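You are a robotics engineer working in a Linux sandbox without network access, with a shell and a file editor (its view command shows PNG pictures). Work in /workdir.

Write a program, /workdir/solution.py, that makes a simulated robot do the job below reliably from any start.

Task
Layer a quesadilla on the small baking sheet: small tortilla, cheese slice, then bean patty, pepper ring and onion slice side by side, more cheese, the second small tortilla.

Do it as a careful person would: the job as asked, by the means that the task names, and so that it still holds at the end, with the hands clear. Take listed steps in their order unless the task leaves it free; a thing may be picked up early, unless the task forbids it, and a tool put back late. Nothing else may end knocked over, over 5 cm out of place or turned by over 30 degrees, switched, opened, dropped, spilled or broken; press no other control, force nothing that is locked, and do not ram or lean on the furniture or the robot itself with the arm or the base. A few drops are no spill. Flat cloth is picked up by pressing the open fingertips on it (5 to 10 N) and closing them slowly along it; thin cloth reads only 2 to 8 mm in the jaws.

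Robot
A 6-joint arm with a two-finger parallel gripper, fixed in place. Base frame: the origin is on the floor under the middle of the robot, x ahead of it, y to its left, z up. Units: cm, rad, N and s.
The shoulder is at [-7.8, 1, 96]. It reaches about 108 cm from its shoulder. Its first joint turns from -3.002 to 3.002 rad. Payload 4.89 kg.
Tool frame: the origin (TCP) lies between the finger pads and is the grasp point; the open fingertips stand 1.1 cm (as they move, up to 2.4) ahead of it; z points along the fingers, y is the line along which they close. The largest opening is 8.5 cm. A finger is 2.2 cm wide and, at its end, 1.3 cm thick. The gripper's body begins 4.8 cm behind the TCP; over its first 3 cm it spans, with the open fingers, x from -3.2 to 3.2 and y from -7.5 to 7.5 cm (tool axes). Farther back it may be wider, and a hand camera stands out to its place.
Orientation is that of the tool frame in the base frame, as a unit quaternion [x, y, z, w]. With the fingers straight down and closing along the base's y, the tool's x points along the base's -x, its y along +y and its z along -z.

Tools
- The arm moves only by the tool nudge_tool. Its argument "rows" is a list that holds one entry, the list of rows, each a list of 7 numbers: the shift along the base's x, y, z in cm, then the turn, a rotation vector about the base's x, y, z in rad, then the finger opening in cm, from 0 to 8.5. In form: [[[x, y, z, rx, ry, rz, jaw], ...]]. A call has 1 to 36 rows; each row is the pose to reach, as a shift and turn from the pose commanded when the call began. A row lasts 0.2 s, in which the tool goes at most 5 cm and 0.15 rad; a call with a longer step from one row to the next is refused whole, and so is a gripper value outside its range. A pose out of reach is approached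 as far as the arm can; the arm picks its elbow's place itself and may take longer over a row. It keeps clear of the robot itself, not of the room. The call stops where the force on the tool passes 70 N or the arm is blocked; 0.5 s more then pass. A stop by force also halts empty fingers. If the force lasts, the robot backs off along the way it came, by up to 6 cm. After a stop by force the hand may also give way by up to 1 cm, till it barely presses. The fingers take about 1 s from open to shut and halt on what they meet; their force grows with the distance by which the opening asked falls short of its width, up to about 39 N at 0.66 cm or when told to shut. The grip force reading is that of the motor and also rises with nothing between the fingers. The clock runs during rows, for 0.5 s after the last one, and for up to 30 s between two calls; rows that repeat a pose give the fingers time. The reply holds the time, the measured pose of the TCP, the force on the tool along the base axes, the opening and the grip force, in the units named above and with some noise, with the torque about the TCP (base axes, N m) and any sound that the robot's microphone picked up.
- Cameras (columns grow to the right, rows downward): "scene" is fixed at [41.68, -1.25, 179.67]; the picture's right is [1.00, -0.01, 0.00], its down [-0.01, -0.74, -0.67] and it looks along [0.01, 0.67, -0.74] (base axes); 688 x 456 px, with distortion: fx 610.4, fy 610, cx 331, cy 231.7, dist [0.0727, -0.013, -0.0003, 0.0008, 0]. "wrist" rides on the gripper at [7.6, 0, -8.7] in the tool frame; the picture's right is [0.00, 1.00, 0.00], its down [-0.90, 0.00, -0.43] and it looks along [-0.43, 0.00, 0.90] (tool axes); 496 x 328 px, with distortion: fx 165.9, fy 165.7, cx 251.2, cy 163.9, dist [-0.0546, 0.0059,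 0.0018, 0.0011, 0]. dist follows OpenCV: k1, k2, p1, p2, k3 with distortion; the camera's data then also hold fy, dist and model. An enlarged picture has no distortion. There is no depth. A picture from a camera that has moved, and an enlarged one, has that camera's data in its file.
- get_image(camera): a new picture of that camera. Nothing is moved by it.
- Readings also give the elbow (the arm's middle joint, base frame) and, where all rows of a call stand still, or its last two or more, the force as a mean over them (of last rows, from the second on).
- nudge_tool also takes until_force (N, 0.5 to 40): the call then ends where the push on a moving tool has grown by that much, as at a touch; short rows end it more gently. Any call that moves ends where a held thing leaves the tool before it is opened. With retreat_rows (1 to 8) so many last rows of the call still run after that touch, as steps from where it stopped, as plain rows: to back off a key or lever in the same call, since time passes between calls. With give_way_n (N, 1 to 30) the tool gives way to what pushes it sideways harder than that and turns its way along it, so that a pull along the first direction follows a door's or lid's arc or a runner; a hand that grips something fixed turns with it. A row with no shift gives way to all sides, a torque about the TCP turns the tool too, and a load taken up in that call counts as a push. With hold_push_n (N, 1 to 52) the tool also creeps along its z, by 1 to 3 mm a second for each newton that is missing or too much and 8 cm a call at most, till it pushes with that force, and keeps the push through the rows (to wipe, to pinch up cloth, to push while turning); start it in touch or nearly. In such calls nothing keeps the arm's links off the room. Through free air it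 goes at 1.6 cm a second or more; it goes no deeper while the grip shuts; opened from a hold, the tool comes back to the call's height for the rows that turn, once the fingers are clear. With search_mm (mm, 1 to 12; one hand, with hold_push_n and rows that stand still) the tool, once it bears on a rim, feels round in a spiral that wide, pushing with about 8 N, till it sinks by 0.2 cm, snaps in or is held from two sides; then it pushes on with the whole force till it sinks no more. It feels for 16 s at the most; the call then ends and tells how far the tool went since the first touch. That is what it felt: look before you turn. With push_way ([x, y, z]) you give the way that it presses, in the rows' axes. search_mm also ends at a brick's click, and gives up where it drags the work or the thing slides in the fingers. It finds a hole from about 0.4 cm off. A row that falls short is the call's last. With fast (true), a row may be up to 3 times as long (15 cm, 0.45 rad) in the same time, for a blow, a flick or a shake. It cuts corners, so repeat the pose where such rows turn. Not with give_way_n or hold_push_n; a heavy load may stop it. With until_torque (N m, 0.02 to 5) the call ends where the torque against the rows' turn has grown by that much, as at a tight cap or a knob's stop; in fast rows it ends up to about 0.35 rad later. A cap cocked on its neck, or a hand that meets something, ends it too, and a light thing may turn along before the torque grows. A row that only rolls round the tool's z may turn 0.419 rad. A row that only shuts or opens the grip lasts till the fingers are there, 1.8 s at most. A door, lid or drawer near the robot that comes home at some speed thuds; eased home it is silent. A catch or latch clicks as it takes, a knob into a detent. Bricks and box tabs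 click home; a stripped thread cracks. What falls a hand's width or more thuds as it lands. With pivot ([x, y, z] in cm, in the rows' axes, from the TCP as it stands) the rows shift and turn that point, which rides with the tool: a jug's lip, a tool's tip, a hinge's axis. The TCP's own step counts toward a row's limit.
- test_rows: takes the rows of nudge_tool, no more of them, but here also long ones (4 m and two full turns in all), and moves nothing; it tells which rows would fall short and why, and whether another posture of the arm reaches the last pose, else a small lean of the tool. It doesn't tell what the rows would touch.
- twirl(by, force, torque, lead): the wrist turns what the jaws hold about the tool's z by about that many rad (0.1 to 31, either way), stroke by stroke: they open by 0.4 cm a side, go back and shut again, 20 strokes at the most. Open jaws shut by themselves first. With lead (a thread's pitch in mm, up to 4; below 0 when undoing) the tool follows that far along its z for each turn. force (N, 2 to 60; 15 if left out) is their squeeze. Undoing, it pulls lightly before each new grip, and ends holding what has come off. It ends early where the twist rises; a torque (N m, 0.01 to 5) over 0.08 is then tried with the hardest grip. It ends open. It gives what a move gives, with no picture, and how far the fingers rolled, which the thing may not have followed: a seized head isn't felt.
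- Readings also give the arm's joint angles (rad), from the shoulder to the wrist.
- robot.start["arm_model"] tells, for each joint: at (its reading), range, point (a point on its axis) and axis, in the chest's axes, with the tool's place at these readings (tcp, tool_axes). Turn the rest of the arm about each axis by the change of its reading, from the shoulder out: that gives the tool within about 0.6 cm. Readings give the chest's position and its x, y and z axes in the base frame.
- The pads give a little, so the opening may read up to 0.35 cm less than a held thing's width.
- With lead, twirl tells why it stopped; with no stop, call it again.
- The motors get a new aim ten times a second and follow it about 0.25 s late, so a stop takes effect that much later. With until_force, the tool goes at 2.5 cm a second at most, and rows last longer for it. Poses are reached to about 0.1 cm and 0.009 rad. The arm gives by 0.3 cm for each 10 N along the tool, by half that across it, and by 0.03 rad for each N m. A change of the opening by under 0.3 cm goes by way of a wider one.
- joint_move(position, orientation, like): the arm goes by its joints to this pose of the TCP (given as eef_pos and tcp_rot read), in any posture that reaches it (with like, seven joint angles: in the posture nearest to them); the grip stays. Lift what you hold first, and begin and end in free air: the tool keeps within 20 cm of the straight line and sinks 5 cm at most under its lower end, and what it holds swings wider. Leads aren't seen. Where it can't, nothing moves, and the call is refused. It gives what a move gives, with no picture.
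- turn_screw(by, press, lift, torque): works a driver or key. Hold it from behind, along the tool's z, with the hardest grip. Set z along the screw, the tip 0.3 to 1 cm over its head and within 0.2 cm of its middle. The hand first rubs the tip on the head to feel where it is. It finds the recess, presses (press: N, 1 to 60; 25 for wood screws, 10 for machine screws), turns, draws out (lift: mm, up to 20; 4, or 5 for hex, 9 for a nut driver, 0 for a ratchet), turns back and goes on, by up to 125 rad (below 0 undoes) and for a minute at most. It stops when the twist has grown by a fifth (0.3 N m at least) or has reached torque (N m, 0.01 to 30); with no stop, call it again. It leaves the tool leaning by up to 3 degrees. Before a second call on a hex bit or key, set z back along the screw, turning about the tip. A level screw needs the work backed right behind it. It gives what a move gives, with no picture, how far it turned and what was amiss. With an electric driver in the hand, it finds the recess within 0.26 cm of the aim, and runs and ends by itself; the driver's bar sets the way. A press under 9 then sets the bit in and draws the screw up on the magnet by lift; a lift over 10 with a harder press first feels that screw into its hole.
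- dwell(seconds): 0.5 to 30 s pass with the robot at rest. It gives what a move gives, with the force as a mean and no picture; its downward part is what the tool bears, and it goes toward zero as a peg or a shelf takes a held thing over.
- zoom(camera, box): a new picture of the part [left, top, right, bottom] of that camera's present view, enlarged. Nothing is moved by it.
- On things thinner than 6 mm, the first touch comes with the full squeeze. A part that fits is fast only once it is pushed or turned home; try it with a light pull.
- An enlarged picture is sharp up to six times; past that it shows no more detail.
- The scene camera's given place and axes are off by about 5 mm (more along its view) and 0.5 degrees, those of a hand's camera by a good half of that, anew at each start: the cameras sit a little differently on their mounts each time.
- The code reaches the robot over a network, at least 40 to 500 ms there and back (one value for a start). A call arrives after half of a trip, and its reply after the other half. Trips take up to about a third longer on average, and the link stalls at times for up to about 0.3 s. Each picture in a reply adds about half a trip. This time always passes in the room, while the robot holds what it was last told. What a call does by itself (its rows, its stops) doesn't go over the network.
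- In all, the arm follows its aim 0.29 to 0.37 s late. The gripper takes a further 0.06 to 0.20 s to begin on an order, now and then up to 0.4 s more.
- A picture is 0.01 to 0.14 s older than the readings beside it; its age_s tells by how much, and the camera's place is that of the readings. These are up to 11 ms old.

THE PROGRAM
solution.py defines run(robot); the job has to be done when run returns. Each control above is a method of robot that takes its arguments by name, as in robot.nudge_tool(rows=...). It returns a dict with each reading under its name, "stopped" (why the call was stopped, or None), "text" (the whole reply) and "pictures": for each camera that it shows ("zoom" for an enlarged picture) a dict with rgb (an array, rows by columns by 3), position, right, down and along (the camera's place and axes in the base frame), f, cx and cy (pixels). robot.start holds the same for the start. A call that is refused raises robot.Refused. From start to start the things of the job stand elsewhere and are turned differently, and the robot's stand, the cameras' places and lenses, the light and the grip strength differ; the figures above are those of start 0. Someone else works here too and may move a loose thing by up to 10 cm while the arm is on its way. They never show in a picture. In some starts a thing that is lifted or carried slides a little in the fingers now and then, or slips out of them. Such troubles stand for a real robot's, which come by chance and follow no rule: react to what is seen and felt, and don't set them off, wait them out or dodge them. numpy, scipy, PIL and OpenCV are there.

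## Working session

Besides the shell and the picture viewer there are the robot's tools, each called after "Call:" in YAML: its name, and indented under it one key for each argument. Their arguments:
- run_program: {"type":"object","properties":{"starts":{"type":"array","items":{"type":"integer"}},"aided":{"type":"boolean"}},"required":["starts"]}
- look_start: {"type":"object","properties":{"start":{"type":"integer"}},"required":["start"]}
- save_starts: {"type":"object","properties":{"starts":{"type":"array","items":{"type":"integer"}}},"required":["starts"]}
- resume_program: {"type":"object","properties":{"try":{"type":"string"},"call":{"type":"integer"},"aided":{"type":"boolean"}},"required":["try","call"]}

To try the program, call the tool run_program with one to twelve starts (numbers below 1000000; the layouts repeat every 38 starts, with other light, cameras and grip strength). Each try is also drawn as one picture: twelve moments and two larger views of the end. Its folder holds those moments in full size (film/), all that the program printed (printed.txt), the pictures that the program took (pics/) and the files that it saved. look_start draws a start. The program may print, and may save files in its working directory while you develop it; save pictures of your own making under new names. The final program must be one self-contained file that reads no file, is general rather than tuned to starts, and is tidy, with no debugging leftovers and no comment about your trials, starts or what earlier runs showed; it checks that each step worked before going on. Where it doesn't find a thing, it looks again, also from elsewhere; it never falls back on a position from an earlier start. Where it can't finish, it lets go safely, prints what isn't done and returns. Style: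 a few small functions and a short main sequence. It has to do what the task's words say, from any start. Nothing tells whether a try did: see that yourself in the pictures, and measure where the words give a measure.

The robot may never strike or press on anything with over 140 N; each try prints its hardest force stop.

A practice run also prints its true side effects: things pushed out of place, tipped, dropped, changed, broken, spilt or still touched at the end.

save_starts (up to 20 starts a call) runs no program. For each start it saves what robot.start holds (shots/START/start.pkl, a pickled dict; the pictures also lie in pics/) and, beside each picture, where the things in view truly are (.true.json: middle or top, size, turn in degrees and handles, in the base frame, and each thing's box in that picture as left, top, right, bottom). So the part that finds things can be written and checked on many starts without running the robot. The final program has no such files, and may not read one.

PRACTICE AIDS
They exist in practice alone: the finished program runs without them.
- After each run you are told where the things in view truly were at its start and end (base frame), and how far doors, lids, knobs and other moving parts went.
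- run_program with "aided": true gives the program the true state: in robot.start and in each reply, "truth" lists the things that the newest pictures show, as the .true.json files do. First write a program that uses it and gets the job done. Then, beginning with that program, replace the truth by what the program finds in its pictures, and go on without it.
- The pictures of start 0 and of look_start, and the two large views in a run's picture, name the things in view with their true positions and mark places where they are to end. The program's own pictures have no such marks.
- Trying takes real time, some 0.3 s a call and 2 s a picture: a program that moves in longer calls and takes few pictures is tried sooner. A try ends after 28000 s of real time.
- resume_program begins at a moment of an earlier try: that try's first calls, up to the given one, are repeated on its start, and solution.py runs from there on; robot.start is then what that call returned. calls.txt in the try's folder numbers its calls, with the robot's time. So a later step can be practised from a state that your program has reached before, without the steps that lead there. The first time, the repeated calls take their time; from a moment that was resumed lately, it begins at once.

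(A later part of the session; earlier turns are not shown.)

View /tmp/m0.png

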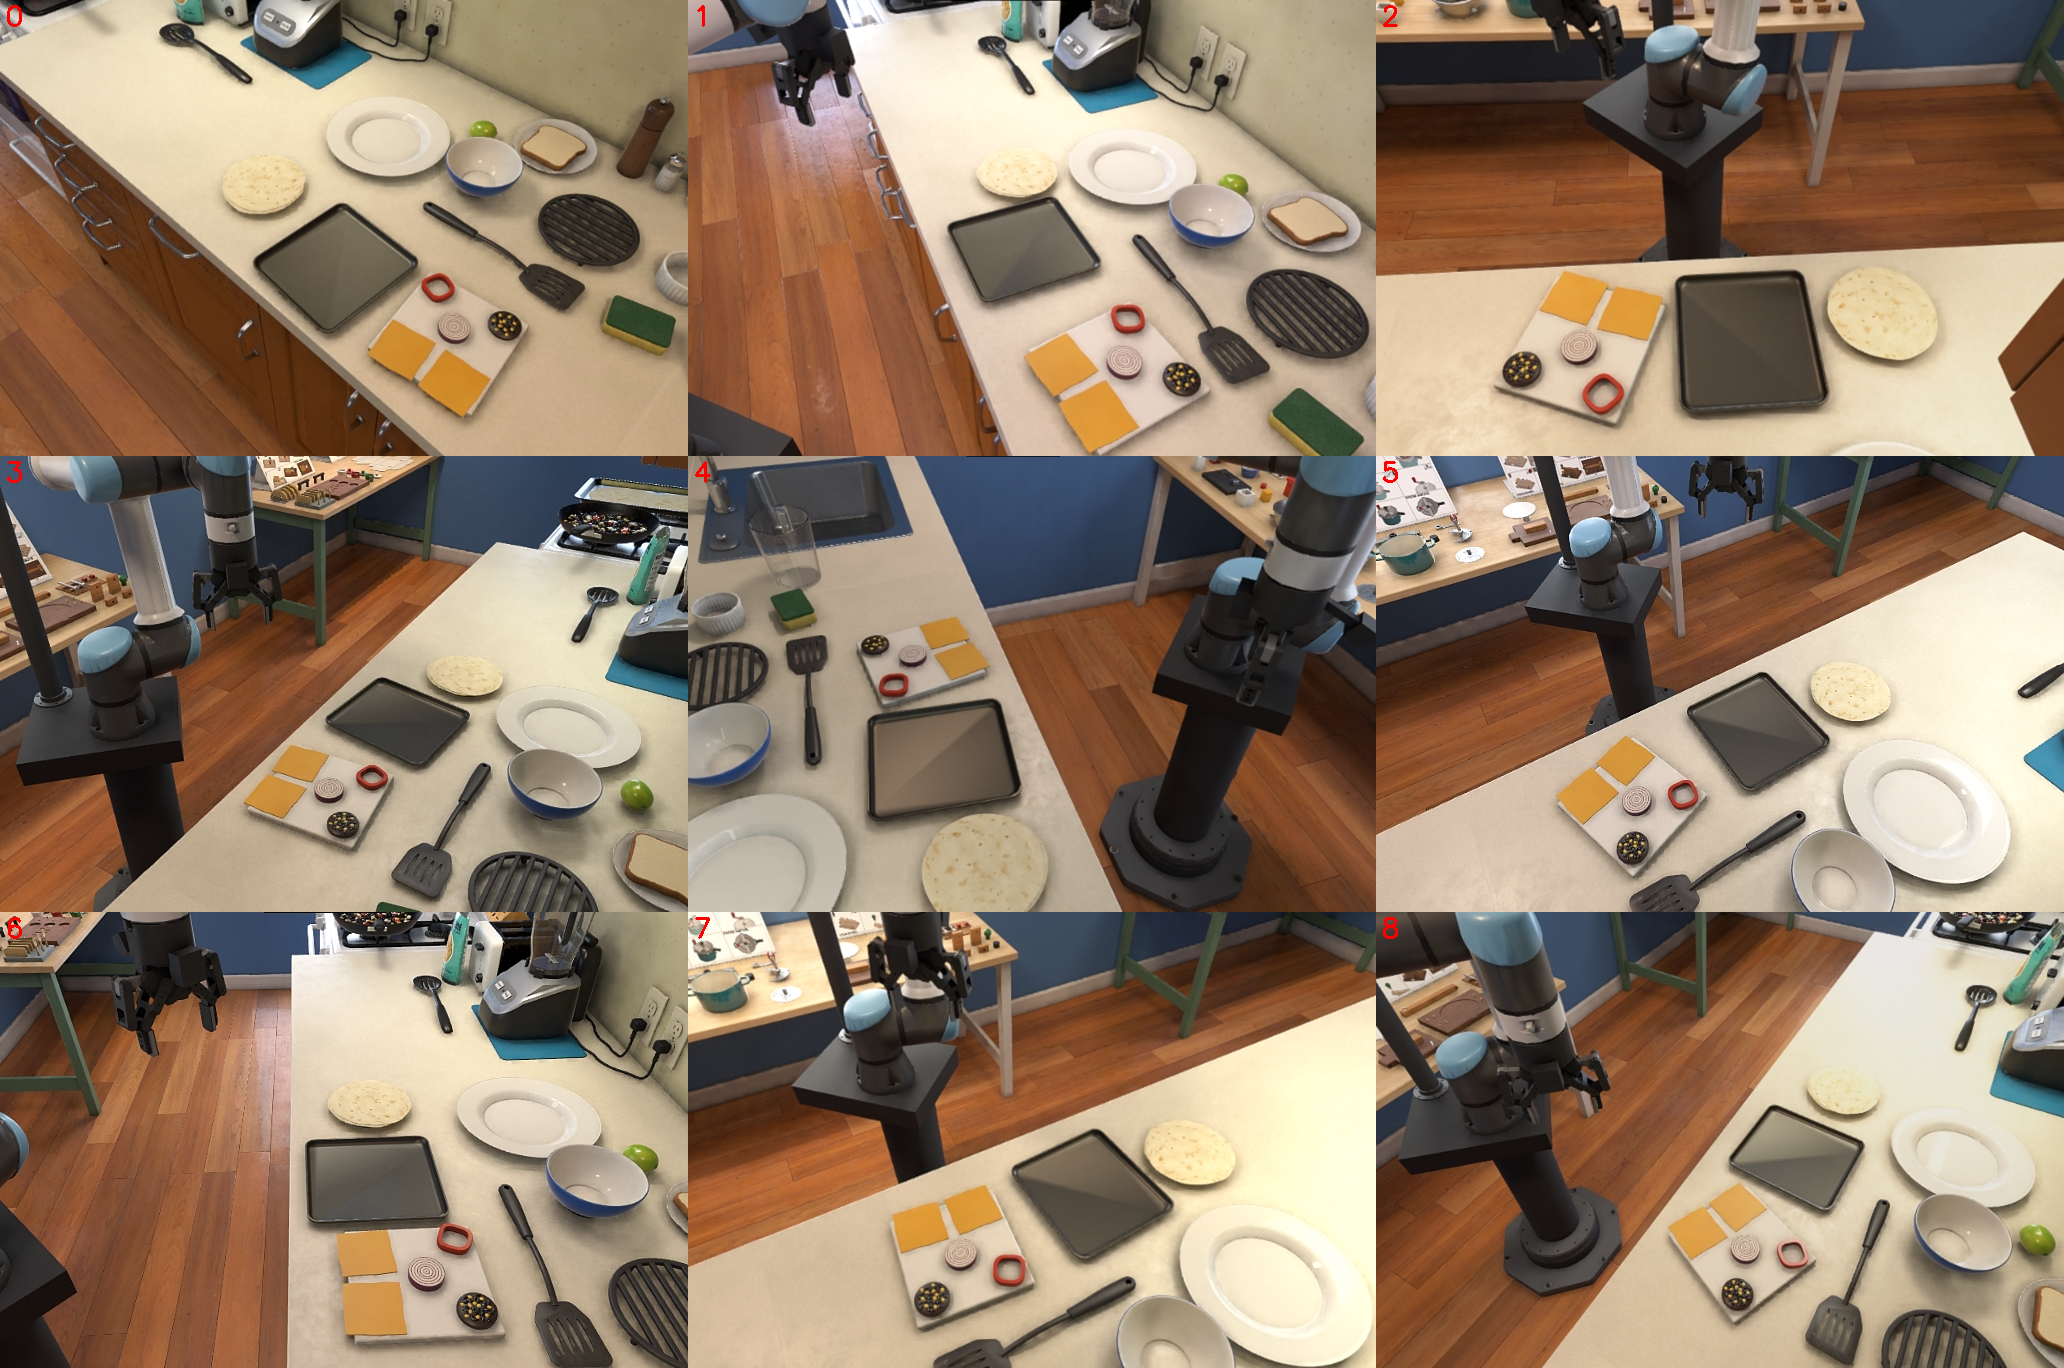

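View /tmp/m9.png

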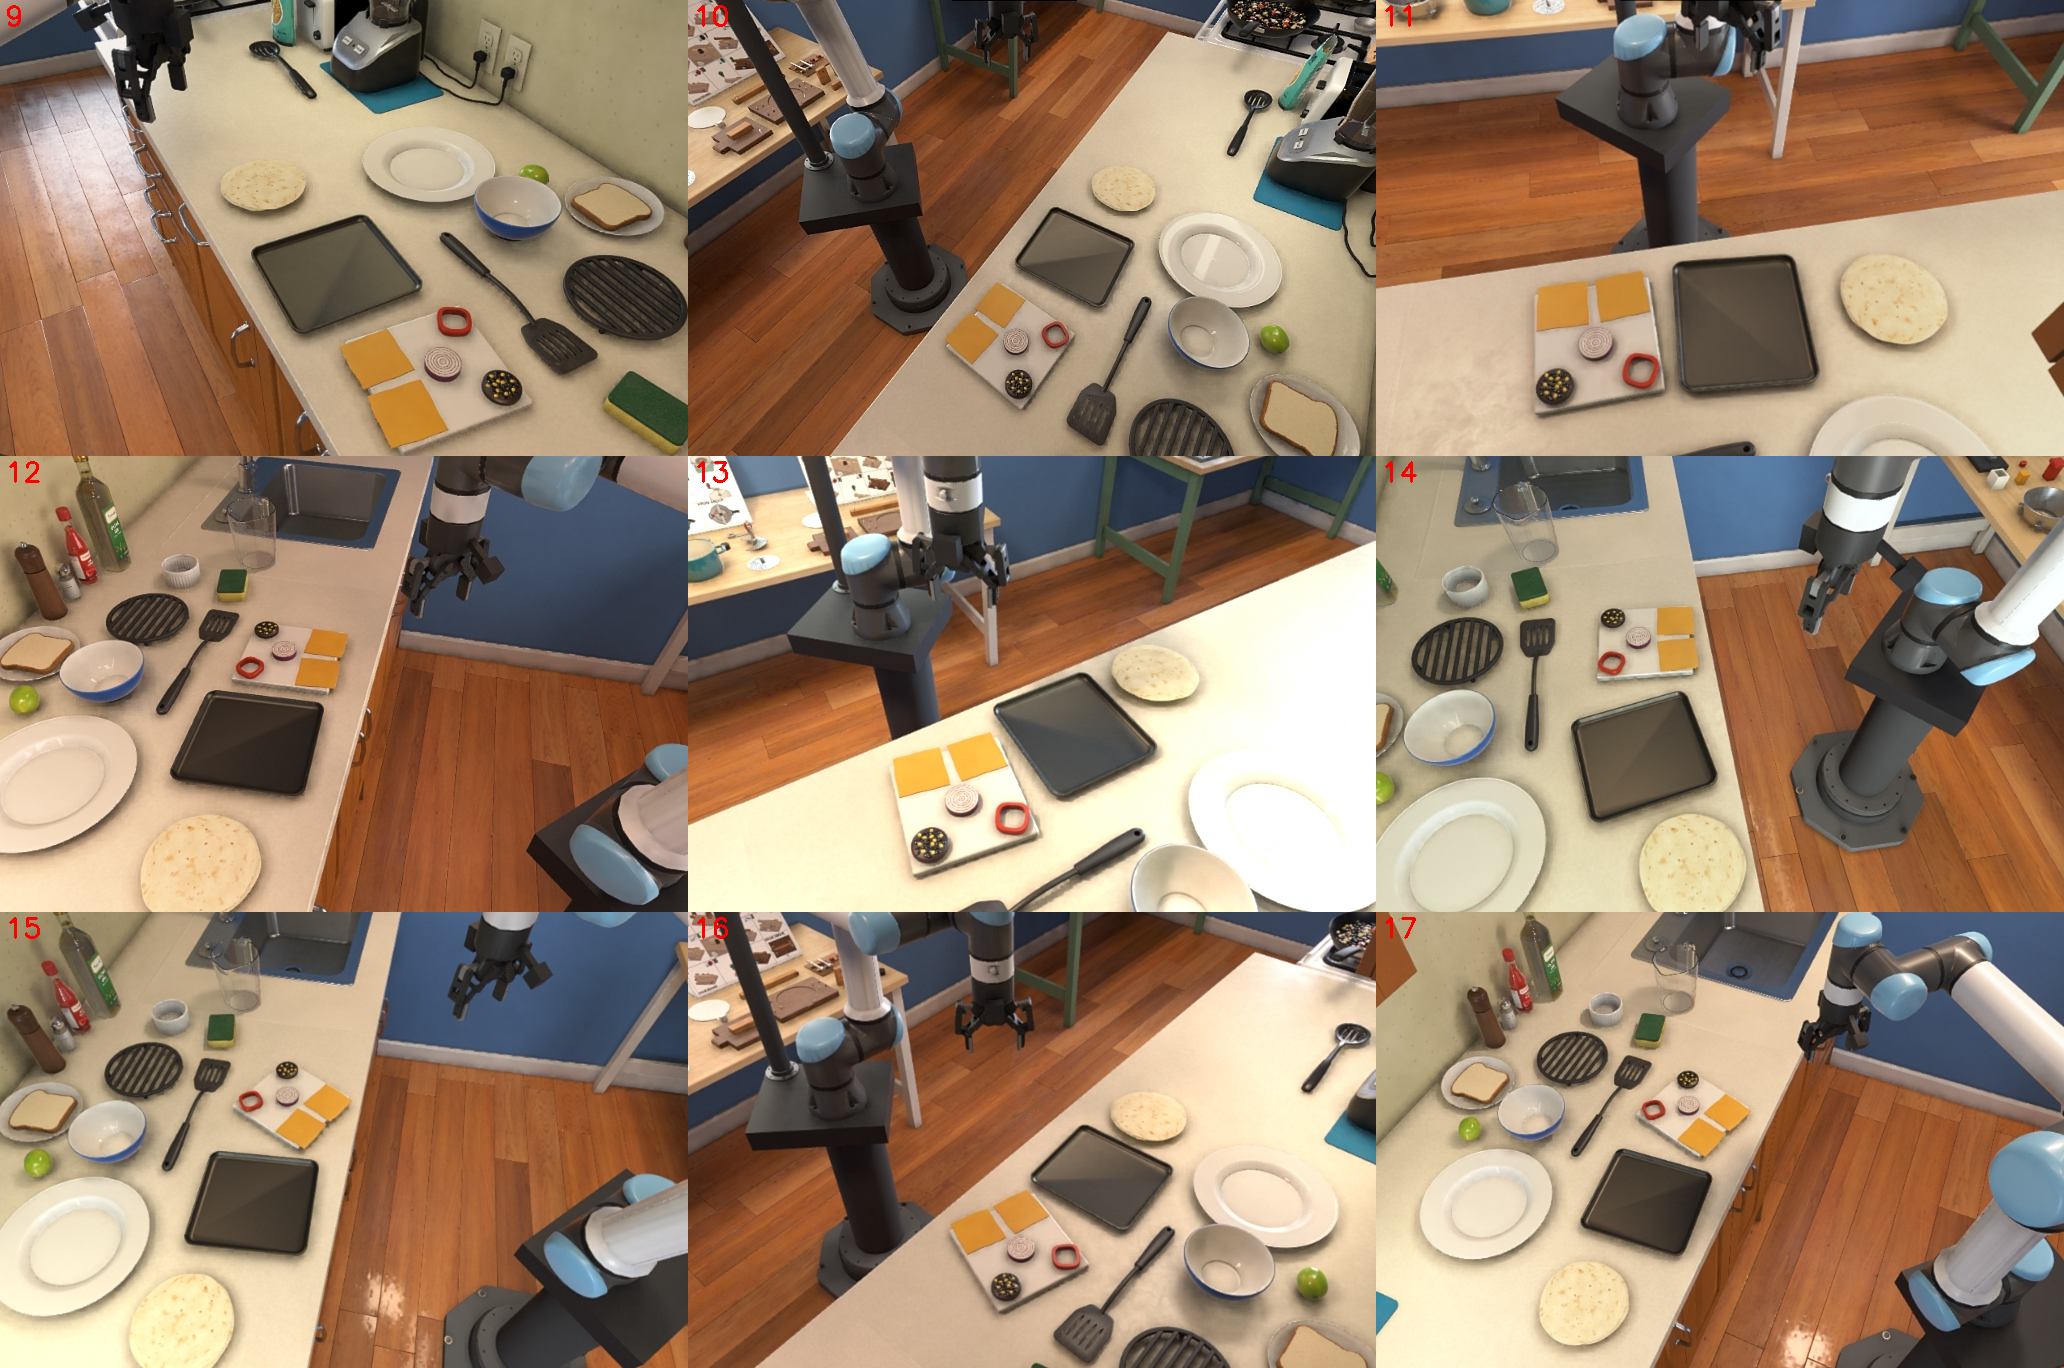

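View /tmp/m18.png

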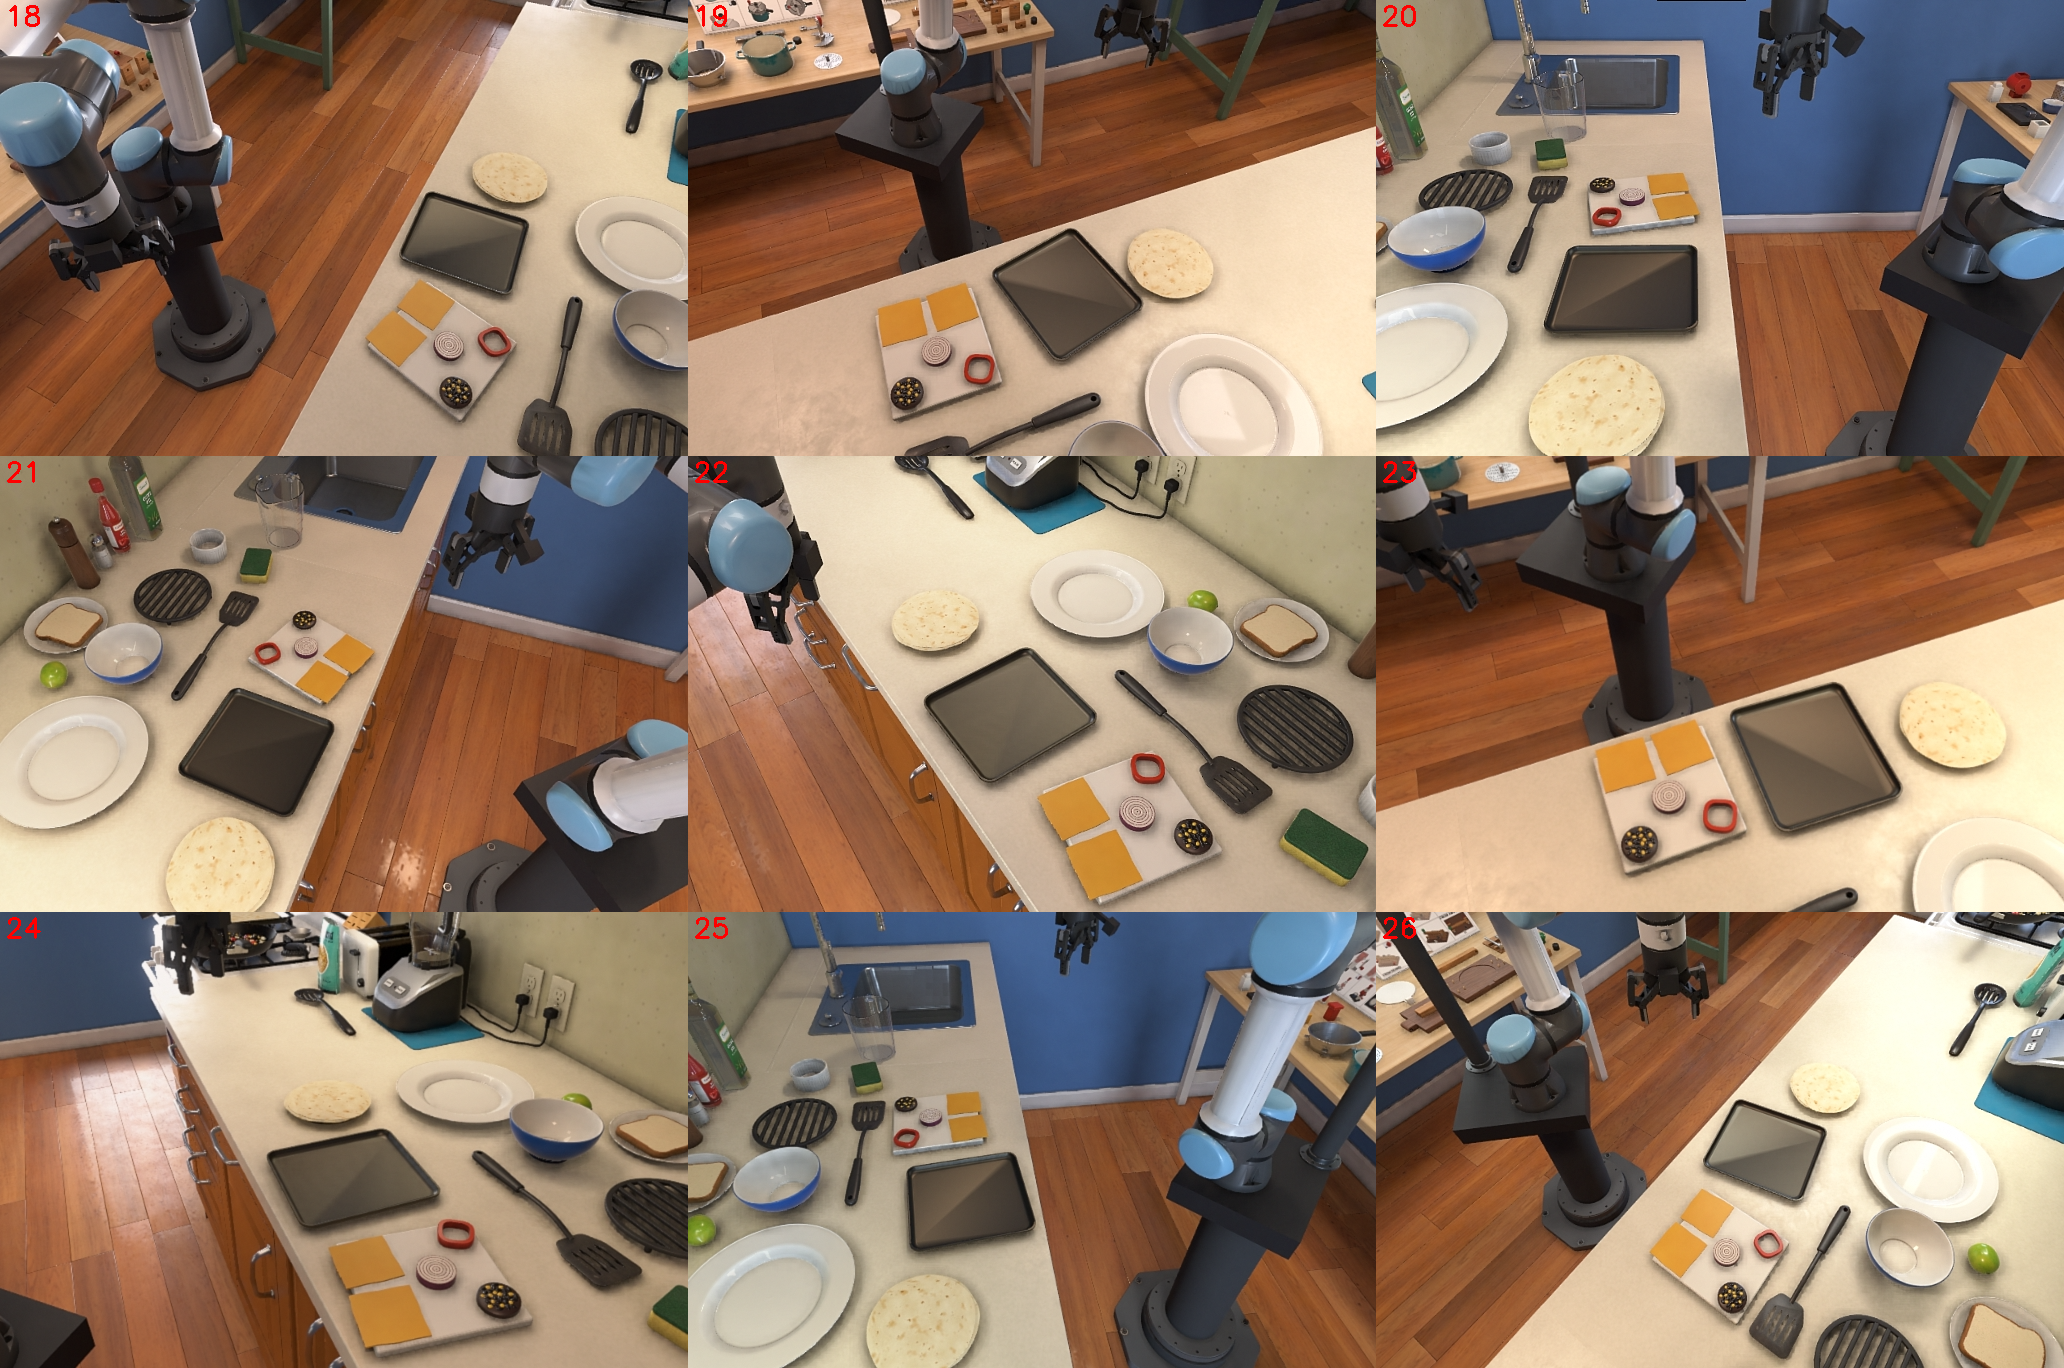

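```bash
cd /workdir; for i in 2 24 13; do python3 -c "
import json
for t in json.load(open('shots/$i/pics/000_scene.true.json'))['things']: print(t)
"; done
```

```text
{'name': 'small tortilla', 'centre': [29.3, 66.7, 93.3], 'corners': [[36.7, 70.4, 93.2], [27.9, 74.8, 93.2], [21.1, 64.7, 93.0], [31.8, 58.8, 93.1]], 'top_z': 93.4, 'box': [452, 267, 561, 318]}
{'name': 'small tortilla', 'centre': [29.8, 67.0, 93.5], 'corners': [[37.5, 69.4, 93.4], [27.3, 74.9, 93.3], [22.0, 63.7, 93.4], [33.6, 59.6, 93.4]], 'top_z': 93.6, 'box': [451, 268, 562, 360]}
{'name': 'cheese slice', 'centre': [55.8, 37.5, 93.0], 'corners': [[57.6, 42.9, 93.0], [50.4, 39.3, 93.0], [54.0, 32.1, 93.0], [61.2, 35.7, 93.0]], 'top_z': 93.0, 'box': [221, 286, 287, 341]}
{'name': 'cheese slice', 'centre': [59.6, 28.7, 93.0], 'corners': [[61.9, 34.0, 93.0], [54.4, 31.0, 93.0], [57.4, 23.5, 93.0], [64.9, 26.4, 93.0]], 'top_z': 93.0, 'box': [163, 271, 232, 326]}
{'name': 'red pepper ring', 'centre': [67.8, 44.4, 93.5], 'size': [5.6, 5.4, 1.2], 'yaw': -46.0, 'tilt': 0, 'foot_top_z': [92.9, 94.1], 'box': [206, 373, 248, 415]}
{'name': 'onion slice', 'centre': [65.2, 36.4, 93.5], 'size': [5.2, 5.2, 1.2], 'yaw': -66.0, 'tilt': 0, 'foot_top_z': [92.9, 94.1], 'box': [184, 330, 222, 365]}
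{'name': 'black bean patty', 'centre': [72.8, 32.8, 93.5], 'size': [5.4, 5.4, 1.2], 'yaw': -66.0, 'tilt': 0, 'foot_top_z': [92.9, 94.0], 'box': [126, 351, 166, 388]}
{'name': 'small baking sheet', 'centre': [46.8, 53.6, 92.3], 'size': [21.0, 23.0, 1.6], 'yaw': -45.0, 'tilt': 0, 'foot_top_z': [91.5, 93.1], 'box': [298, 269, 453, 414]}
{'name': 'chopping board', 'centre': [64.1, 35.9, 92.2], 'size': [19.0, 20.0, 1.4], 'yaw': -66.0, 'tilt': 0, 'foot_top_z': [91.5, 92.9], 'box': [117, 276, 289, 427]}
{'name': 'small tortilla', 'centre': [33.5, 65.6, 93.3], 'corners': [[39.2, 71.6, 93.2], [29.4, 72.7, 93.2], [26.5, 60.9, 93.0], [39.1, 59.4, 93.1]], 'top_z': 93.4, 'box': [284, 179, 351, 211]}
{'name': 'small tortilla', 'centre': [33.9, 66.0, 93.5], 'corners': [[39.9, 71.5, 93.4], [28.3, 72.1, 93.3], [28.2, 59.8, 93.4], [40.5, 60.9, 93.3]], 'top_z': 93.6, 'box': [287, 168, 371, 208]}
{'name': 'cheese slice', 'centre': [55.3, 26.2, 93.0], 'corners': [[55.9, 31.9, 93.0], [49.7, 26.7, 93.0], [54.8, 20.5, 93.0], [61.0, 25.6, 93.0]], 'top_z': 93.0, 'box': [328, 323, 405, 378]}
{'name': 'cheese slice', 'centre': [61.0, 18.4, 93.0], 'corners': [[62.1, 24.1, 93.0], [55.5, 19.5, 93.0], [60.0, 12.9, 93.0], [66.7, 17.4, 93.0]], 'top_z': 93.0, 'box': [349, 373, 432, 436]}
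{'name': 'red pepper ring', 'centre': [65.6, 35.6, 93.5], 'size': [5.6, 5.4, 1.2], 'yaw': -34.0, 'tilt': 0, 'foot_top_z': [92.9, 94.1], 'box': [437, 307, 475, 338]}
{'name': 'onion slice', 'centre': [64.8, 27.2, 93.5], 'size': [5.2, 5.2, 1.2], 'yaw': -54.0, 'tilt': 0, 'foot_top_z': [92.9, 94.1], 'box': [416, 343, 457, 378]}
{'name': 'black bean patty', 'centre': [73.0, 25.4, 93.5], 'size': [5.4, 5.4, 1.2], 'yaw': -54.0, 'tilt': 0, 'foot_top_z': [92.9, 94.0], 'box': [475, 370, 521, 407]}
{'name': 'small baking sheet', 'centre': [46.1, 44.9, 92.3], 'size': [21.0, 23.0, 1.6], 'yaw': -48.0, 'tilt': 0, 'foot_top_z': [91.5, 93.1], 'box': [267, 216, 440, 317]}
{'name': 'round board', 'centre': [33.7, 65.8, 92.4], 'size': [13.6, 13.6, 1.8], 'yaw': -48.0, 'tilt': 0, 'foot_top_z': [91.5, 93.3], 'box': [306, 206, 354, 212]}
{'name': 'small tortilla', 'centre': [24.0, 69.6, 93.3], 'corners': [[31.5, 73.1, 93.2], [22.8, 77.7, 93.2], [15.8, 67.8, 93.0], [27.0, 61.8, 93.1]], 'top_z': 93.4, 'box': [424, 189, 501, 224]}
{'name': 'small tortilla', 'centre': [24.5, 69.8, 93.5], 'corners': [[32.1, 72.8, 93.4], [21.5, 77.5, 93.3], [17.0, 66.1, 93.4], [28.8, 62.7, 93.3]], 'top_z': 93.6, 'box': [426, 189, 511, 245]}
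{'name': 'cheese slice', 'centre': [53.1, 41.6, 93.0], 'corners': [[53.9, 47.3, 93.0], [47.5, 42.4, 93.0], [52.3, 36.0, 93.0], [58.8, 40.8, 93.0]], 'top_z': 93.0, 'box': [258, 276, 320, 325]}
{'name': 'cheese slice', 'centre': [58.5, 33.6, 93.0], 'corners': [[59.8, 39.3, 93.0], [53.0, 34.9, 93.0], [57.2, 28.1, 93.0], [64.1, 32.4, 93.0]], 'top_z': 93.0, 'box': [204, 291, 262, 342]}
{'name': 'red pepper ring', 'centre': [63.7, 50.6, 93.5], 'size': [5.6, 5.4, 1.2], 'yaw': -36.0, 'tilt': 0, 'foot_top_z': [92.9, 94.1], 'box': [307, 346, 342, 380]}
{'name': 'onion slice', 'centre': [62.6, 42.2, 93.5], 'size': [5.2, 5.2, 1.2], 'yaw': -56.0, 'tilt': 0, 'foot_top_z': [92.9, 94.1], 'box': [257, 329, 291, 362]}
{'name': 'black bean patty', 'centre': [70.8, 40.1, 93.5], 'size': [5.4, 5.4, 1.2], 'yaw': -56.0, 'tilt': 0, 'foot_top_z': [92.9, 94.0], 'box': [223, 371, 261, 407]}
{'name': 'small baking sheet', 'centre': [42.7, 56.3, 92.3], 'size': [21.0, 23.0, 1.6], 'yaw': -47.0, 'tilt': 0, 'foot_top_z': [91.5, 93.1], 'box': [305, 216, 470, 341]}
{'name': 'chopping board', 'centre': [61.6, 41.5, 92.2], 'size': [19.0, 20.0, 1.4], 'yaw': -56.0, 'tilt': 0, 'foot_top_z': [91.5, 92.9], 'box': [200, 282, 351, 422]}
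{'name': 'turner', 'centre': [72.3, 58.1, 92.5], 'size': [32.7, 7.7, 1.9], 'yaw': -45.0, 'tilt': 0, 'foot_top_z': [91.5, 93.4], 'handles': [[64.8, 65.6, 92.4]], 'box': [254, 371, 458, 464]}
```

```bash
mkdir -p /workdir/dev; cd /workdir; cat > dev/lib.py <<'E'
import numpy as np, cv2, time
from scipy.spatial.transform import Rotation as Rot

def frame(yaw, tilt=0.0, lean=0.0):
    """Fingers down, camera towards the robot's side of heading yaw."""
    return Rot.from_euler('z', yaw) * Rot.from_euler('y', -lean) * Rot.from_euler('x', tilt) * Rot.from_quat([0, 1, 0, 0])

def edge_frame(heading, pitch, side=1):
    """Fingers point along heading, pitch below level; they close in the upright plane."""
    h = np.array([np.cos(heading), np.sin(heading), 0]); up = np.array([0, 0, 1.0])
    z = h*np.cos(pitch) - up*np.sin(pitch)
    y = side*(h*np.sin(pitch) + up*np.cos(pitch))
    return Rot.from_matrix(np.c_[np.cross(y, z), y, z])

class Arm:
    def __init__(s, robot):
        s.r = robot; s.jaw = min(8.5, robot.start['finger_gap']); s.take(robot.start); s.n = 0
        s.truth = robot.start.get('truth')
    def take(s, rep):
        s.rep = rep
        if 'eef_pos' in rep:
            s.p = np.array(rep['eef_pos'], float); s.R = Rot.from_quat(rep['tcp_rot'])
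        if rep.get('truth'): s.truth = rep['truth']
        return rep
    def path(s, poses, v=4.0, w=0.12, hold=0, **kw):
        pts = []; p0, R0, j0 = s.p, s.R, s.jaw
        for p, R, j in poses:
            p = p0 if p is None else np.array(p, float); R = R0 if R is None else R; j = j0 if j is None else j
            rv = (R*R0.inv()).as_rotvec()
            n = max(1, int(np.ceil(max(np.linalg.norm(p-p0)/v, np.linalg.norm(rv)/w))))
            for k in range(1, n+1):
                pts.append((p0+(p-p0)*k/n, Rot.from_rotvec(rv*k/n)*R0, j0+(j-j0)*k/n))
            p0, R0, j0 = p, R, j
        pts += [pts[-1]]*hold
        while pts:
            part, pts = pts[:36], pts[36:]
            rows = [[*map(float, p-s.p), *map(float, (R*s.R.inv()).as_rotvec()), float(np.clip(j, 0, 8.5))] for p, R, j in part]
            rep = s.take(s.r.nudge_tool(rows=[rows], **kw)); s.jaw = part[-1][2]
            if rep['stopped']: break
        return rep
    def go(s, p=None, R=None, jaw=None, **kw):
        return s.path([(p, R, jaw)], **kw)
    def by(s, d, **kw):
        return s.go(s.p+np.array(d), **kw)
    def grip(s, jaw, n=1, **kw):
        rows = [[0, 0, 0, 0, 0, 0, float(s.jaw+(jaw-s.jaw)*(k+1)/n)] for k in range(n)]
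        s.jaw = jaw
        return s.take(s.r.nudge_tool(rows=[rows], **kw))
    def say(s, tag):
        r = s.rep
        print(tag, 't', r['time'], 'p', r['eef_pos'], 'F', r['contact_force'], 'T', r['wrist_torque'], 'gap', r['finger_gap'], 'ff', r['finger_force'], r['stopped'])
    def things(s, name):
        t = s.truth['things'] if isinstance(s.truth, dict) else s.truth
        return [x for x in t if name in x['name']]
    def zoom(s, P, size=14, cam='scene', tag=None):
        c = s.r.start['pictures']['scene'] if cam == 'scene' else None
        d = np.array(P)-c['position']; zc = d@c['along']
        u, v = c['cx']+c['f']*(d@c['right'])/zc, c['cy']+c['f']*(d@c['down'])/zc
        h = c['f']*size/zc
        box = [max(0, u-h), max(0, v-h*.66), min(688, u+h), min(456, v+h*.66)]
        rep = s.r.zoom(camera=cam, box=[int(b) for b in box])
        if rep.get('truth'): s.truth = rep['truth']
        return rep
E
cat > dev/mk.sh <<'E'
#!/bin/bash
cat /workdir/dev/lib.py "$@" > /workdir/solution.py
E
chmod +x dev/mk.sh
cat > dev/e1.py <<'E'

def run(robot):
    import os
    print(os.getcwd(), os.listdir('.'), os.path.exists('/workdir/dev'))
    a = Arm(robot)
    T = a.things('tortilla')[-1]; c = np.array(T['centre']); S = np.array(a.things('sheet')[0]['centre'])
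    ch = np.array(a.things('cheese')[0]['centre'])
    yaw = np.arctan2(c[1], c[0]-6)
    a.zoom(c, 12); a.zoom(ch, 12)
    r = a.go(c+[0, 0, 12], frame(yaw)); a.say('above'); print(r['text'], r.keys(), r['pictures'].keys())
    robot.get_image(camera='wrist')
    a.go(c+[0, 0, 3.5], jaw=6); a.say('near')
    r = a.by([0, 0, -3], v=0.3, until_force=3); a.say('touch'); print(r['text'])
    r = a.grip(0, n=20, hold_push_n=6); a.say('pinch'); print(r['text'])
    a.zoom(c, 12)
    a.by([0, 0, 4], v=0.7); a.say('lift')
    a.zoom(c, 12)
    a.by([0, 0, 8], v=1); a.say('lift')
    a.zoom(c+[0,0,6], 16); print(a.truth)
    a.go([S[0], S[1], a.p[2]], v=2); a.say('over')
    r = a.go([S[0], S[1], 93], v=0.5, until_force=3); a.say('down')
    a.zoom(S, 14)
    a.grip(6, n=10); a.by([0, 0, 12]); a.say('up')
    a.zoom(S, 14); print(a.truth)
E
dev/mk.sh dev/e1.py
```

```text
(no output)
```

Call:
run_program:
  starts: [1]
  aided: true

```text
start 1: the program ran to its end; ended at 32 s after 18 calls; force stops 0; side effects: none; picture: runs/003_start1/film.png
truly, at the start (base frame, cm): small tortilla middle [28.7, 74.8, 93.3]; small tortilla middle [29.2, 75.2, 93.5]; cheese slice middle [53.6, 33.8, 93.0]; cheese slice middle [61.2, 27.9, 93.0]; red pepper ring middle [60.8, 45.6, 93.5], turned -18.0 degrees; onion slice middle [62.4, 37.3, 93.5], turned -38.0 degrees; black bean patty middle [70.8, 37.9, 93.5], turned -38.0 degrees; small baking sheet middle [38.2, 55.4, 92.3], turned -45.0 degrees
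truly, at the end (base frame, cm): small tortilla middle [28.7, 74.8, 93.3]; small tortilla middle [38.1, 55.3, 92.6]; cheese slice middle [53.6, 33.8, 93.0]; cheese slice middle [61.2, 27.9, 93.0]; red pepper ring middle [60.8, 45.6, 93.5], turned -18.0 degrees; onion slice middle [62.4, 37.3, 93.5], turned -38.0 degrees; black bean patty middle [70.8, 37.9, 93.5], turned -38.0 degrees; small baking sheet middle [38.2, 55.4, 92.3], turned -45.0 degrees; turner middle [68.7, 54.6, 92.5], turned -45.0 degrees; chopping board middle [61.6, 36.4, 92.2], turned -38.0 degrees; serving plate middle [50.8, 86.1, 92.7], turned -45.0 degrees; cereal bowl middle [68.6, 72.1, 94.9], turned -45.0 degrees
truly, parts that move: narrow cupboard drawer slides from 0 (shut) to 475 (open) mm: 0 at the start, 0 to 0 on the way, 0 at the end; blender pulse key slides from 0 (shut) to 2 (open) mm: -0 at the start, -0 to -0 on the way, -0 at the end
, 94.9], 'size': [15.0, 14.8, 6.8], 'yaw': -45.0, 'tilt': 0, 'foot_top_z': [91.5, 98.3]}, {'name': 'blender pulse key', 'centre': [27.7, 118.2, 101.1], 'handles': [[27.6, 118.1, 101.3]], 'moves': 'slides', 'axis': [0.43, 0.43, -0.79], 'now': -0.0, 'shut_open': [0.0, 0.2]}]
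over t 20.6 p [38.25, 55.46, 107.69] F [0.5, -0.3, -0.9] T [0.01, 0.0, -0.03] gap 0.29 ff 19.8 None
down t 27.1 p [38.17, 55.43, 94.53] F [0.0, -0.4, 1.4] T [-0.01, 0.04, -0.03] gap 0.29 ff 19.2 stopped in row 29: the force on the tool changed by as much as was asked; the commanded pose now lies on the row's line, as far along as the tool got
up t 31.7 p [38.07, 55.38, 106.48] F [-0.8, 0.2, 0.0] T [-0.01, -0.03, -0.02] gap 6.0 ff 0.0 None
[{'name': 'small tortilla', 'centre': [28.7, 74.8, 93.3], 'corners': [[35.4, 79.5, 93.3], [26.1, 82.7, 93.2], [21.2, 71.1, 93.0], [33.0, 67.6, 93.1]], 'top_z': 93.4}, {'name': 'small tortilla', 'centre': [38.1, 55.3, 92.6], 'corners': [[44.3, 59.3, 92.5], [36.1, 62.7, 92.3], [31.8, 51.3, 92.3], [40.0, 48.2, 92.5]], 'top_z': 94.1}, {'name': 'cheese slice', 'centre': [53.6, 33.8, 93.0], 'corners': [[59.2, 34.8, 93.0], [52.5, 39.4, 93.0], [48.0, 32.7, 93.0], [54.6, 28.2, 93.0]], 'top_z': 93.0}, {'name': 'cheese slice', 'centre': [61.2, 27.9, 93.0], 'corners': [[66.9, 28.4, 93.0], [60.6, 33.7, 93.0], [55.5, 27.4, 93.0], [61.7, 22.3, 93.0]], 'top_z': 93.0}, {'name': 'red pepper ring', 'centre': [60.8, 45.6, 93.5], 'size': [5.6, 5.4, 1.2], 'yaw': -18.0, 'tilt': 0, 'foot_top_z': [92.9, 94.1]}, {'name': 'onion slice', 'centre': [62.4, 37.3, 93.5], 'size': [5.2, 5.2, 1.2], 'yaw': -38.0, 'tilt': 0, 'foot_top_z': [92.9, 94.1]}, {'name': 'black bean patty', 'centre': [70.8, 37.9, 93.5], 'size': [5.4, 5.4, 1.2], 'yaw': -38.0, 'tilt': 0, 'foot_top_z': [92.9, 94.0]}, {'name': 'small baking sheet', 'centre': [38.2, 55.4, 92.3], 'size': [21.0, 23.0, 1.6], 'yaw': -45.0, 'tilt': 0, 'foot_top_z': [91.5, 93.1]}, {'name': 'turner', 'centre': [68.7, 54.6, 92.5], 'size': [32.7, 7.7, 1.9], 'yaw': -45.0, 'tilt': 0, 'foot_top_z': [91.5, 93.4], 'handles': [[61.3,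 62.0, 92.4]]}, {'name': 'chopping board', 'centre': [61.6, 36.4, 92.2], 'size': [19.0, 20.0, 1.4], 'yaw': -38.0, 'tilt': 0, 'foot_top_z': [91.5, 92.9]}, {'name': 'serving plate', 'centre': [50.8, 86.1, 92.7], 'size': [27.0, 26.6, 2.5], 'yaw': -45.0, 'tilt': 0, 'foot_top_z': [91.5, 94.0]}, {'name': 'cereal bowl', 'centre': [68.6, 72.1, 94.9], 'size': [15.0, 14.8, 6.8], 'yaw': -45.0, 'tilt': 0, 'foot_top_z': [91.5, 98.3]}]
```

```bash
cd /workdir; ls -R runs/003_start1; cut -c1-400 runs/003_start1/printed.txt; cat runs/003_start1/calls.txt | cut -c1-200
```

```text
runs/003_start1:
calls.txt
film
film.png
pics
printed.txt
solution.py

runs/003_start1/film:
00_0s.png
01_0s.png
02_7s.png
03_7s.png
04_13s.png
05_13s.png
06_21s.png
07_21s.png
08_27s.png
09_27s.png
10_32s.png
11_32s.png

runs/003_start1/pics:
000_scene.json
000_scene.png
000_wrist.json
000_wrist.png
001_zoom.json
001_zoom.png
002_zoom.json
002_zoom.png
004_wrist.json
004_wrist.png
010_zoom.json
010_zoom.png
012_zoom.json
012_zoom.png
014_zoom.json
014_zoom.png
019_zoom.json
019_zoom.png
022_zoom.json
022_zoom.png
/workdir/runs/003_start1 ['.link', 'solution.py', 'printed.txt', 'pics'] True
above t 3.4 p [29.22, 75.22, 105.55] F [0.2, -0.6, 0.4] T [-0.01, 0.01, 0.0] gap 8.47 ff 0.1 None
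time: 3.4
eef_pos: [29.22, 75.22, 105.55]
tcp_rot: [-0.594, 0.804, -0.001, -0.003]
contact_force: [0.2, -0.6, 0.4]
wrist_torque: [-0.01, 0.01, 0.0]
finger_gap: 8.47
finger_force: 0.1
joint angles: [1.1, 0.738, 0.0, 0.771, 1.504, 1.569, -0.171]
elbow: [18.35, 25.83, 127.57]
joints allow a turn about the tool's z of: [3.142, -2.793]
chest position: [0.0, -0.02, 96.01]
chest axes: [[1.0, 0.0, 0.0], [0.0, 1.0, 0.0], [0.0, 0.0, 1.0]] dict_keys(['stopped', 'text', 'time', 'eef_pos', 'tcp_rot', 'contact_force', 'wrist_torque', 'finger_gap', 'finger_force', 'joint angles', 'elbow', "joints allow a turn about the tool's z of", 'chest position', 'chest axes', 'truth', 'pictures']) dict_keys([])
near t 5.0 p [29.17, 75.27, 96.93] F [0.2, -1.1, 0.1] T [-0.01, 0.0, 0.03] gap 6.03 ff 0.1 None
touch t 7.0 p [29.16, 75.23, 95.53] F [-0.7, -0.4, 1.8] T [-0.03, -0.01, 0.0] gap 6.08 ff 0.3 stopped in row 7: the force on the tool changed by as much as was asked; the commanded pose now lies on the row's line, as far along as the tool got
time: 7.0
eef_pos: [29.16, 75.23, 95.53]
tcp_rot: [-0.593, 0.805, 0.0, -0.002]
contact_force: [-0.7, -0.4, 1.8]
wrist_torque: [-0.03, -0.01, 0.0]
finger_gap: 6.08
finger_force: 0.3
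joint angles: [1.101, 0.754, 0.0, 1.002, 1.752, 1.571, -0.169]
elbow: [18.72, 26.53, 127.14]
joints allow a turn about the tool's z of: [3.142, -2.793]
chest position: [-0.01, -0.02, 96.01]
chest axes: [[1.0, 0.0, 0.0], [0.0, 1.0, 0.0], [0.0, 0.0, 1.0]]
stopped in row 7: the force on the tool changed by as much as was asked; the commanded pose now lies on the row's line, as far along as the tool got
pinch t 12.6 p [29.2, 75.26, 96.03] F [0.4, 0.3, 5.8] T [-0.01, 0.0, -0.01] gap 0.29 ff 20.0 None
time: 12.6
eef_pos: [29.2, 75.26, 96.03]
tcp_rot: [-0.593, 0.805, 0.003, -0.001]
contact_force: [0.4, 0.3, 5.8]
mean force: [-0.22, -0.08, 6.86]
wrist_torque: [-0.01, 0.0, -0.01]
finger_gap: 0.29
finger_force: 20.0
joint angles: [1.1, 0.75, 0.0, 0.997, 1.747, 1.566, -0.171]
elbow: [18.4, 25.98, 127.19]
joints allow a turn about the tool's z of: [3.142, -2.793]
chest position: [-0.02, -0.03, 96.01]
chest axes: [[1.0, 0.0, 0.0001], [0.0, 1.0, 0.0002], [-0.0001, -0.0002, 1.0]]
lift t 14.8 p [29.18, 75.18, 99.74] F [-0.2, 0.0, -0.3] T [0.02, 0.03, 0.0] gap 0.29 ff 19.9 None
lift t 17.4 p [29.18, 75.15, 107.67] F [0.3, 0.3, -0.4] T [0.02, 0.01, 0.01] gap 0.29 ff 19.8 None
[{'name': 'small tortilla', 'centre': [28.7, 74.8, 93.3], 'corners': [[35.4, 79.5, 93.3], [26.1, 82.7, 93.2], [21.2, 71.1, 93.0], [33.0, 67.6, 93.1]], 'top_z': 93.4}, {'name': 'small tortilla', 'centre': [29.2, 75.1, 103.9], 'corners': [[32.7, 82.5, 106.9], [31.4, 82.8, 105.5], [25.7, 67.8, 107.5], [26.9, 67.6, 105.5]], 'top_z': 107.6}, {'name': 'cheese slice', 'centre': [53.6, 33.8, 93.0], 'corne
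over t 20.6 p [38.25, 55.46, 107.69] F [0.5, -0.3, -0.9] T [0.01, 0.0, -0.03] gap 0.29 ff 19.8 None
down t 27.1 p [38.17, 55.43, 94.53] F [0.0, -0.4, 1.4] T [-0.01, 0.04, -0.03] gap 0.29 ff 19.2 stopped in row 29: the force on the tool changed by as much as was asked; the commanded pose now lies on the row's line, as far along as the tool got
up t 31.7 p [38.07, 55.38, 106.48] F [-0.8, 0.2, 0.0] T [-0.01, -0.03, -0.02] gap 6.0 ff 0.0 None
[{'name': 'small tortilla', 'centre': [28.7, 74.8, 93.3], 'corners': [[35.4, 79.5, 93.3], [26.1, 82.7, 93.2], [21.2, 71.1, 93.0], [33.0, 67.6, 93.1]], 'top_z': 93.4}, {'name': 'small tortilla', 'centre': [38.1, 55.3, 92.6], 'corners': [[44.3, 59.3, 92.5], [36.1, 62.7, 92.3], [31.8, 51.3, 92.3], [40.0, 48.2, 92.5]], 'top_z': 94.1}, {'name': 'cheese slice', 'centre': [53.6, 33.8, 93.0], 'corners': [
1 0.1 s zoom
2 0.3 s zoom
3 3.4 s nudge_tool
4 3.5 s get_image
5 5.0 s nudge_tool
6 7.0 s nudge_tool
7 12.6 s nudge_tool
8 12.8 s zoom
9 14.8 s nudge_tool
10 14.9 s zoom
11 17.4 s nudge_tool
12 17.5 s zoom
13 20.6 s nudge_tool
14 27.1 s nudge_tool
15 27.2 s zoom
16 30.3 s nudge_tool
17 31.7 s nudge_tool
18 31.8 s zoom
```

View /workdir/runs/003_start1/film.png

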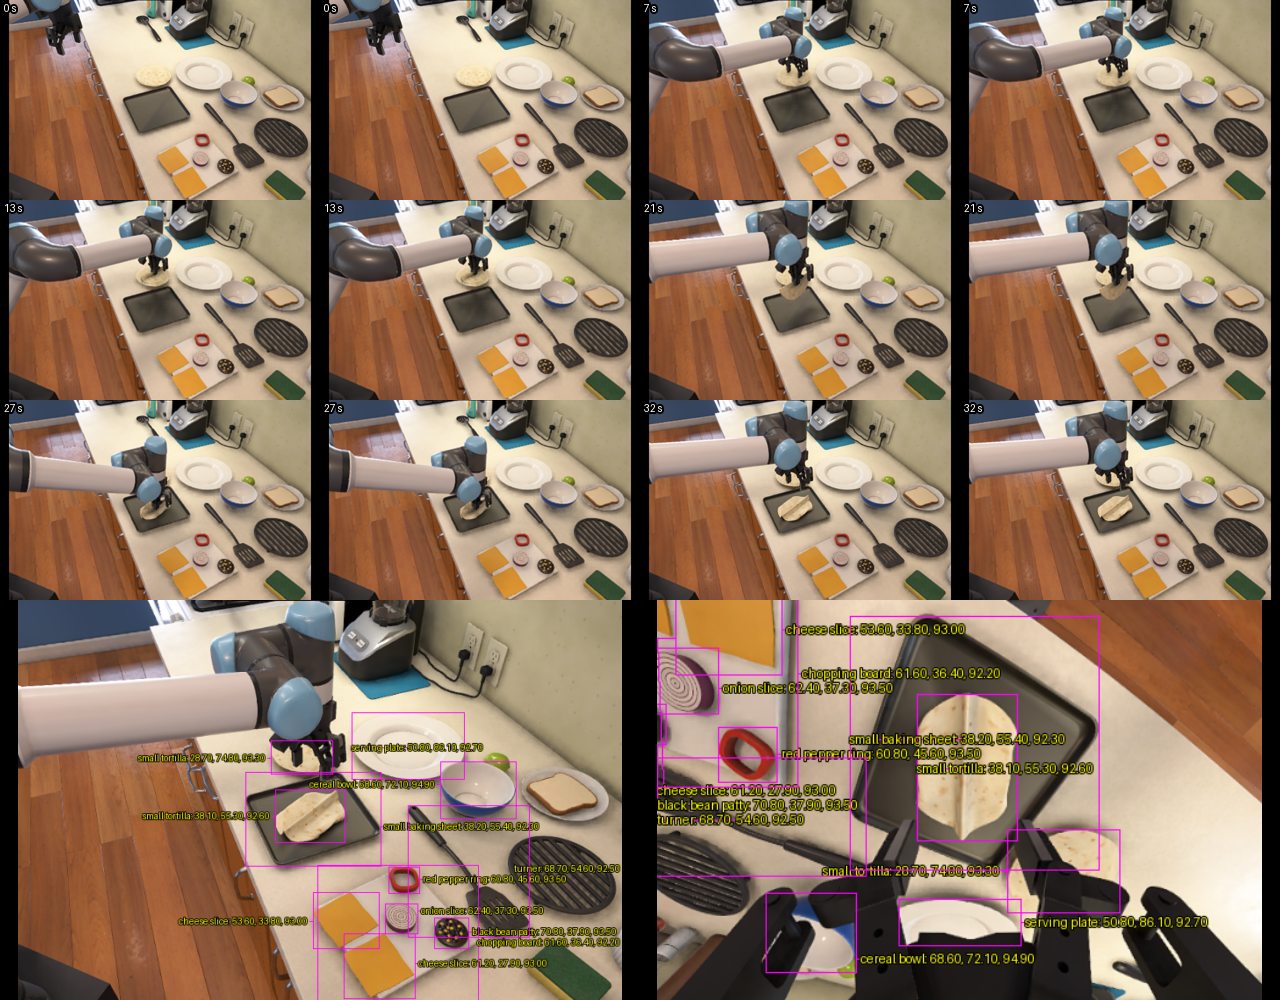

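```bash
cd /workdir; cat > dev/sheet.py <<'E'
import sys,glob,cv2,numpy as np,os
def sheet(files,out,cols=3,W=640):
    ims=[]
    for f in files:
        im=cv2.imread(f); h=int(W*0.68)
        s=min(W/im.shape[1],h/im.shape[0]); im=cv2.resize(im,None,fx=s,fy=s,interpolation=cv2.INTER_AREA if s<1 else cv2.INTER_CUBIC)
        im=cv2.copyMakeBorder(im,0,h-im.shape[0],0,W-im.shape[1],0)
        cv2.putText(im,'/'.join(f.split('/')[-3:]).replace('/pics','').replace('.png',''),(5,18),0,0.55,(0,0,255),2); ims.append(im)
    while len(ims)%cols: ims.append(ims[0]*0)
    cv2.imwrite(out,np.vstack([np.hstack(ims[k:k+cols]) for k in range(0,len(ims),cols)]))
if __name__=='__main__':
    d=sorted(glob.glob(f'/workdir/runs/{sys.argv[1]}*'))[-1]
    pat=sys.argv[2] if len(sys.argv)>2 else '*'
    fs=[f for f in sorted(glob.glob(d+f'/pics/{pat}.png')) if '/000_' not in f]
    if len(sys.argv)>3: fs=eval('fs['+sys.argv[3]+']')
    n=len(fs); sheet(fs,'/tmp/s.png',cols=2 if n<=4 else 3 if n<=9 else 4,W=640 if n<=4 else 520 if n<=9 else 400); print(n,d)
E
python3 dev/sheet.py 003; python3 -c "
import cv2;print(cv2.imread('runs/003_start1/pics/001_zoom.png').shape)"; cat runs/003_start1/pics/001_zoom.json
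```

```text
8 /workdir/runs/003_start1
(452, 688, 3)
{"position": [67.25, -13.57, 166.43], "right": [0.9245, 0.3811, 0.0], "down": [0.2628, -0.6375, -0.7242], "along": [-0.276, 0.6696, -0.6895], "f": 3423.9, "cx": 386.8, "cy": 622.0, "age_s": 0.047}
```

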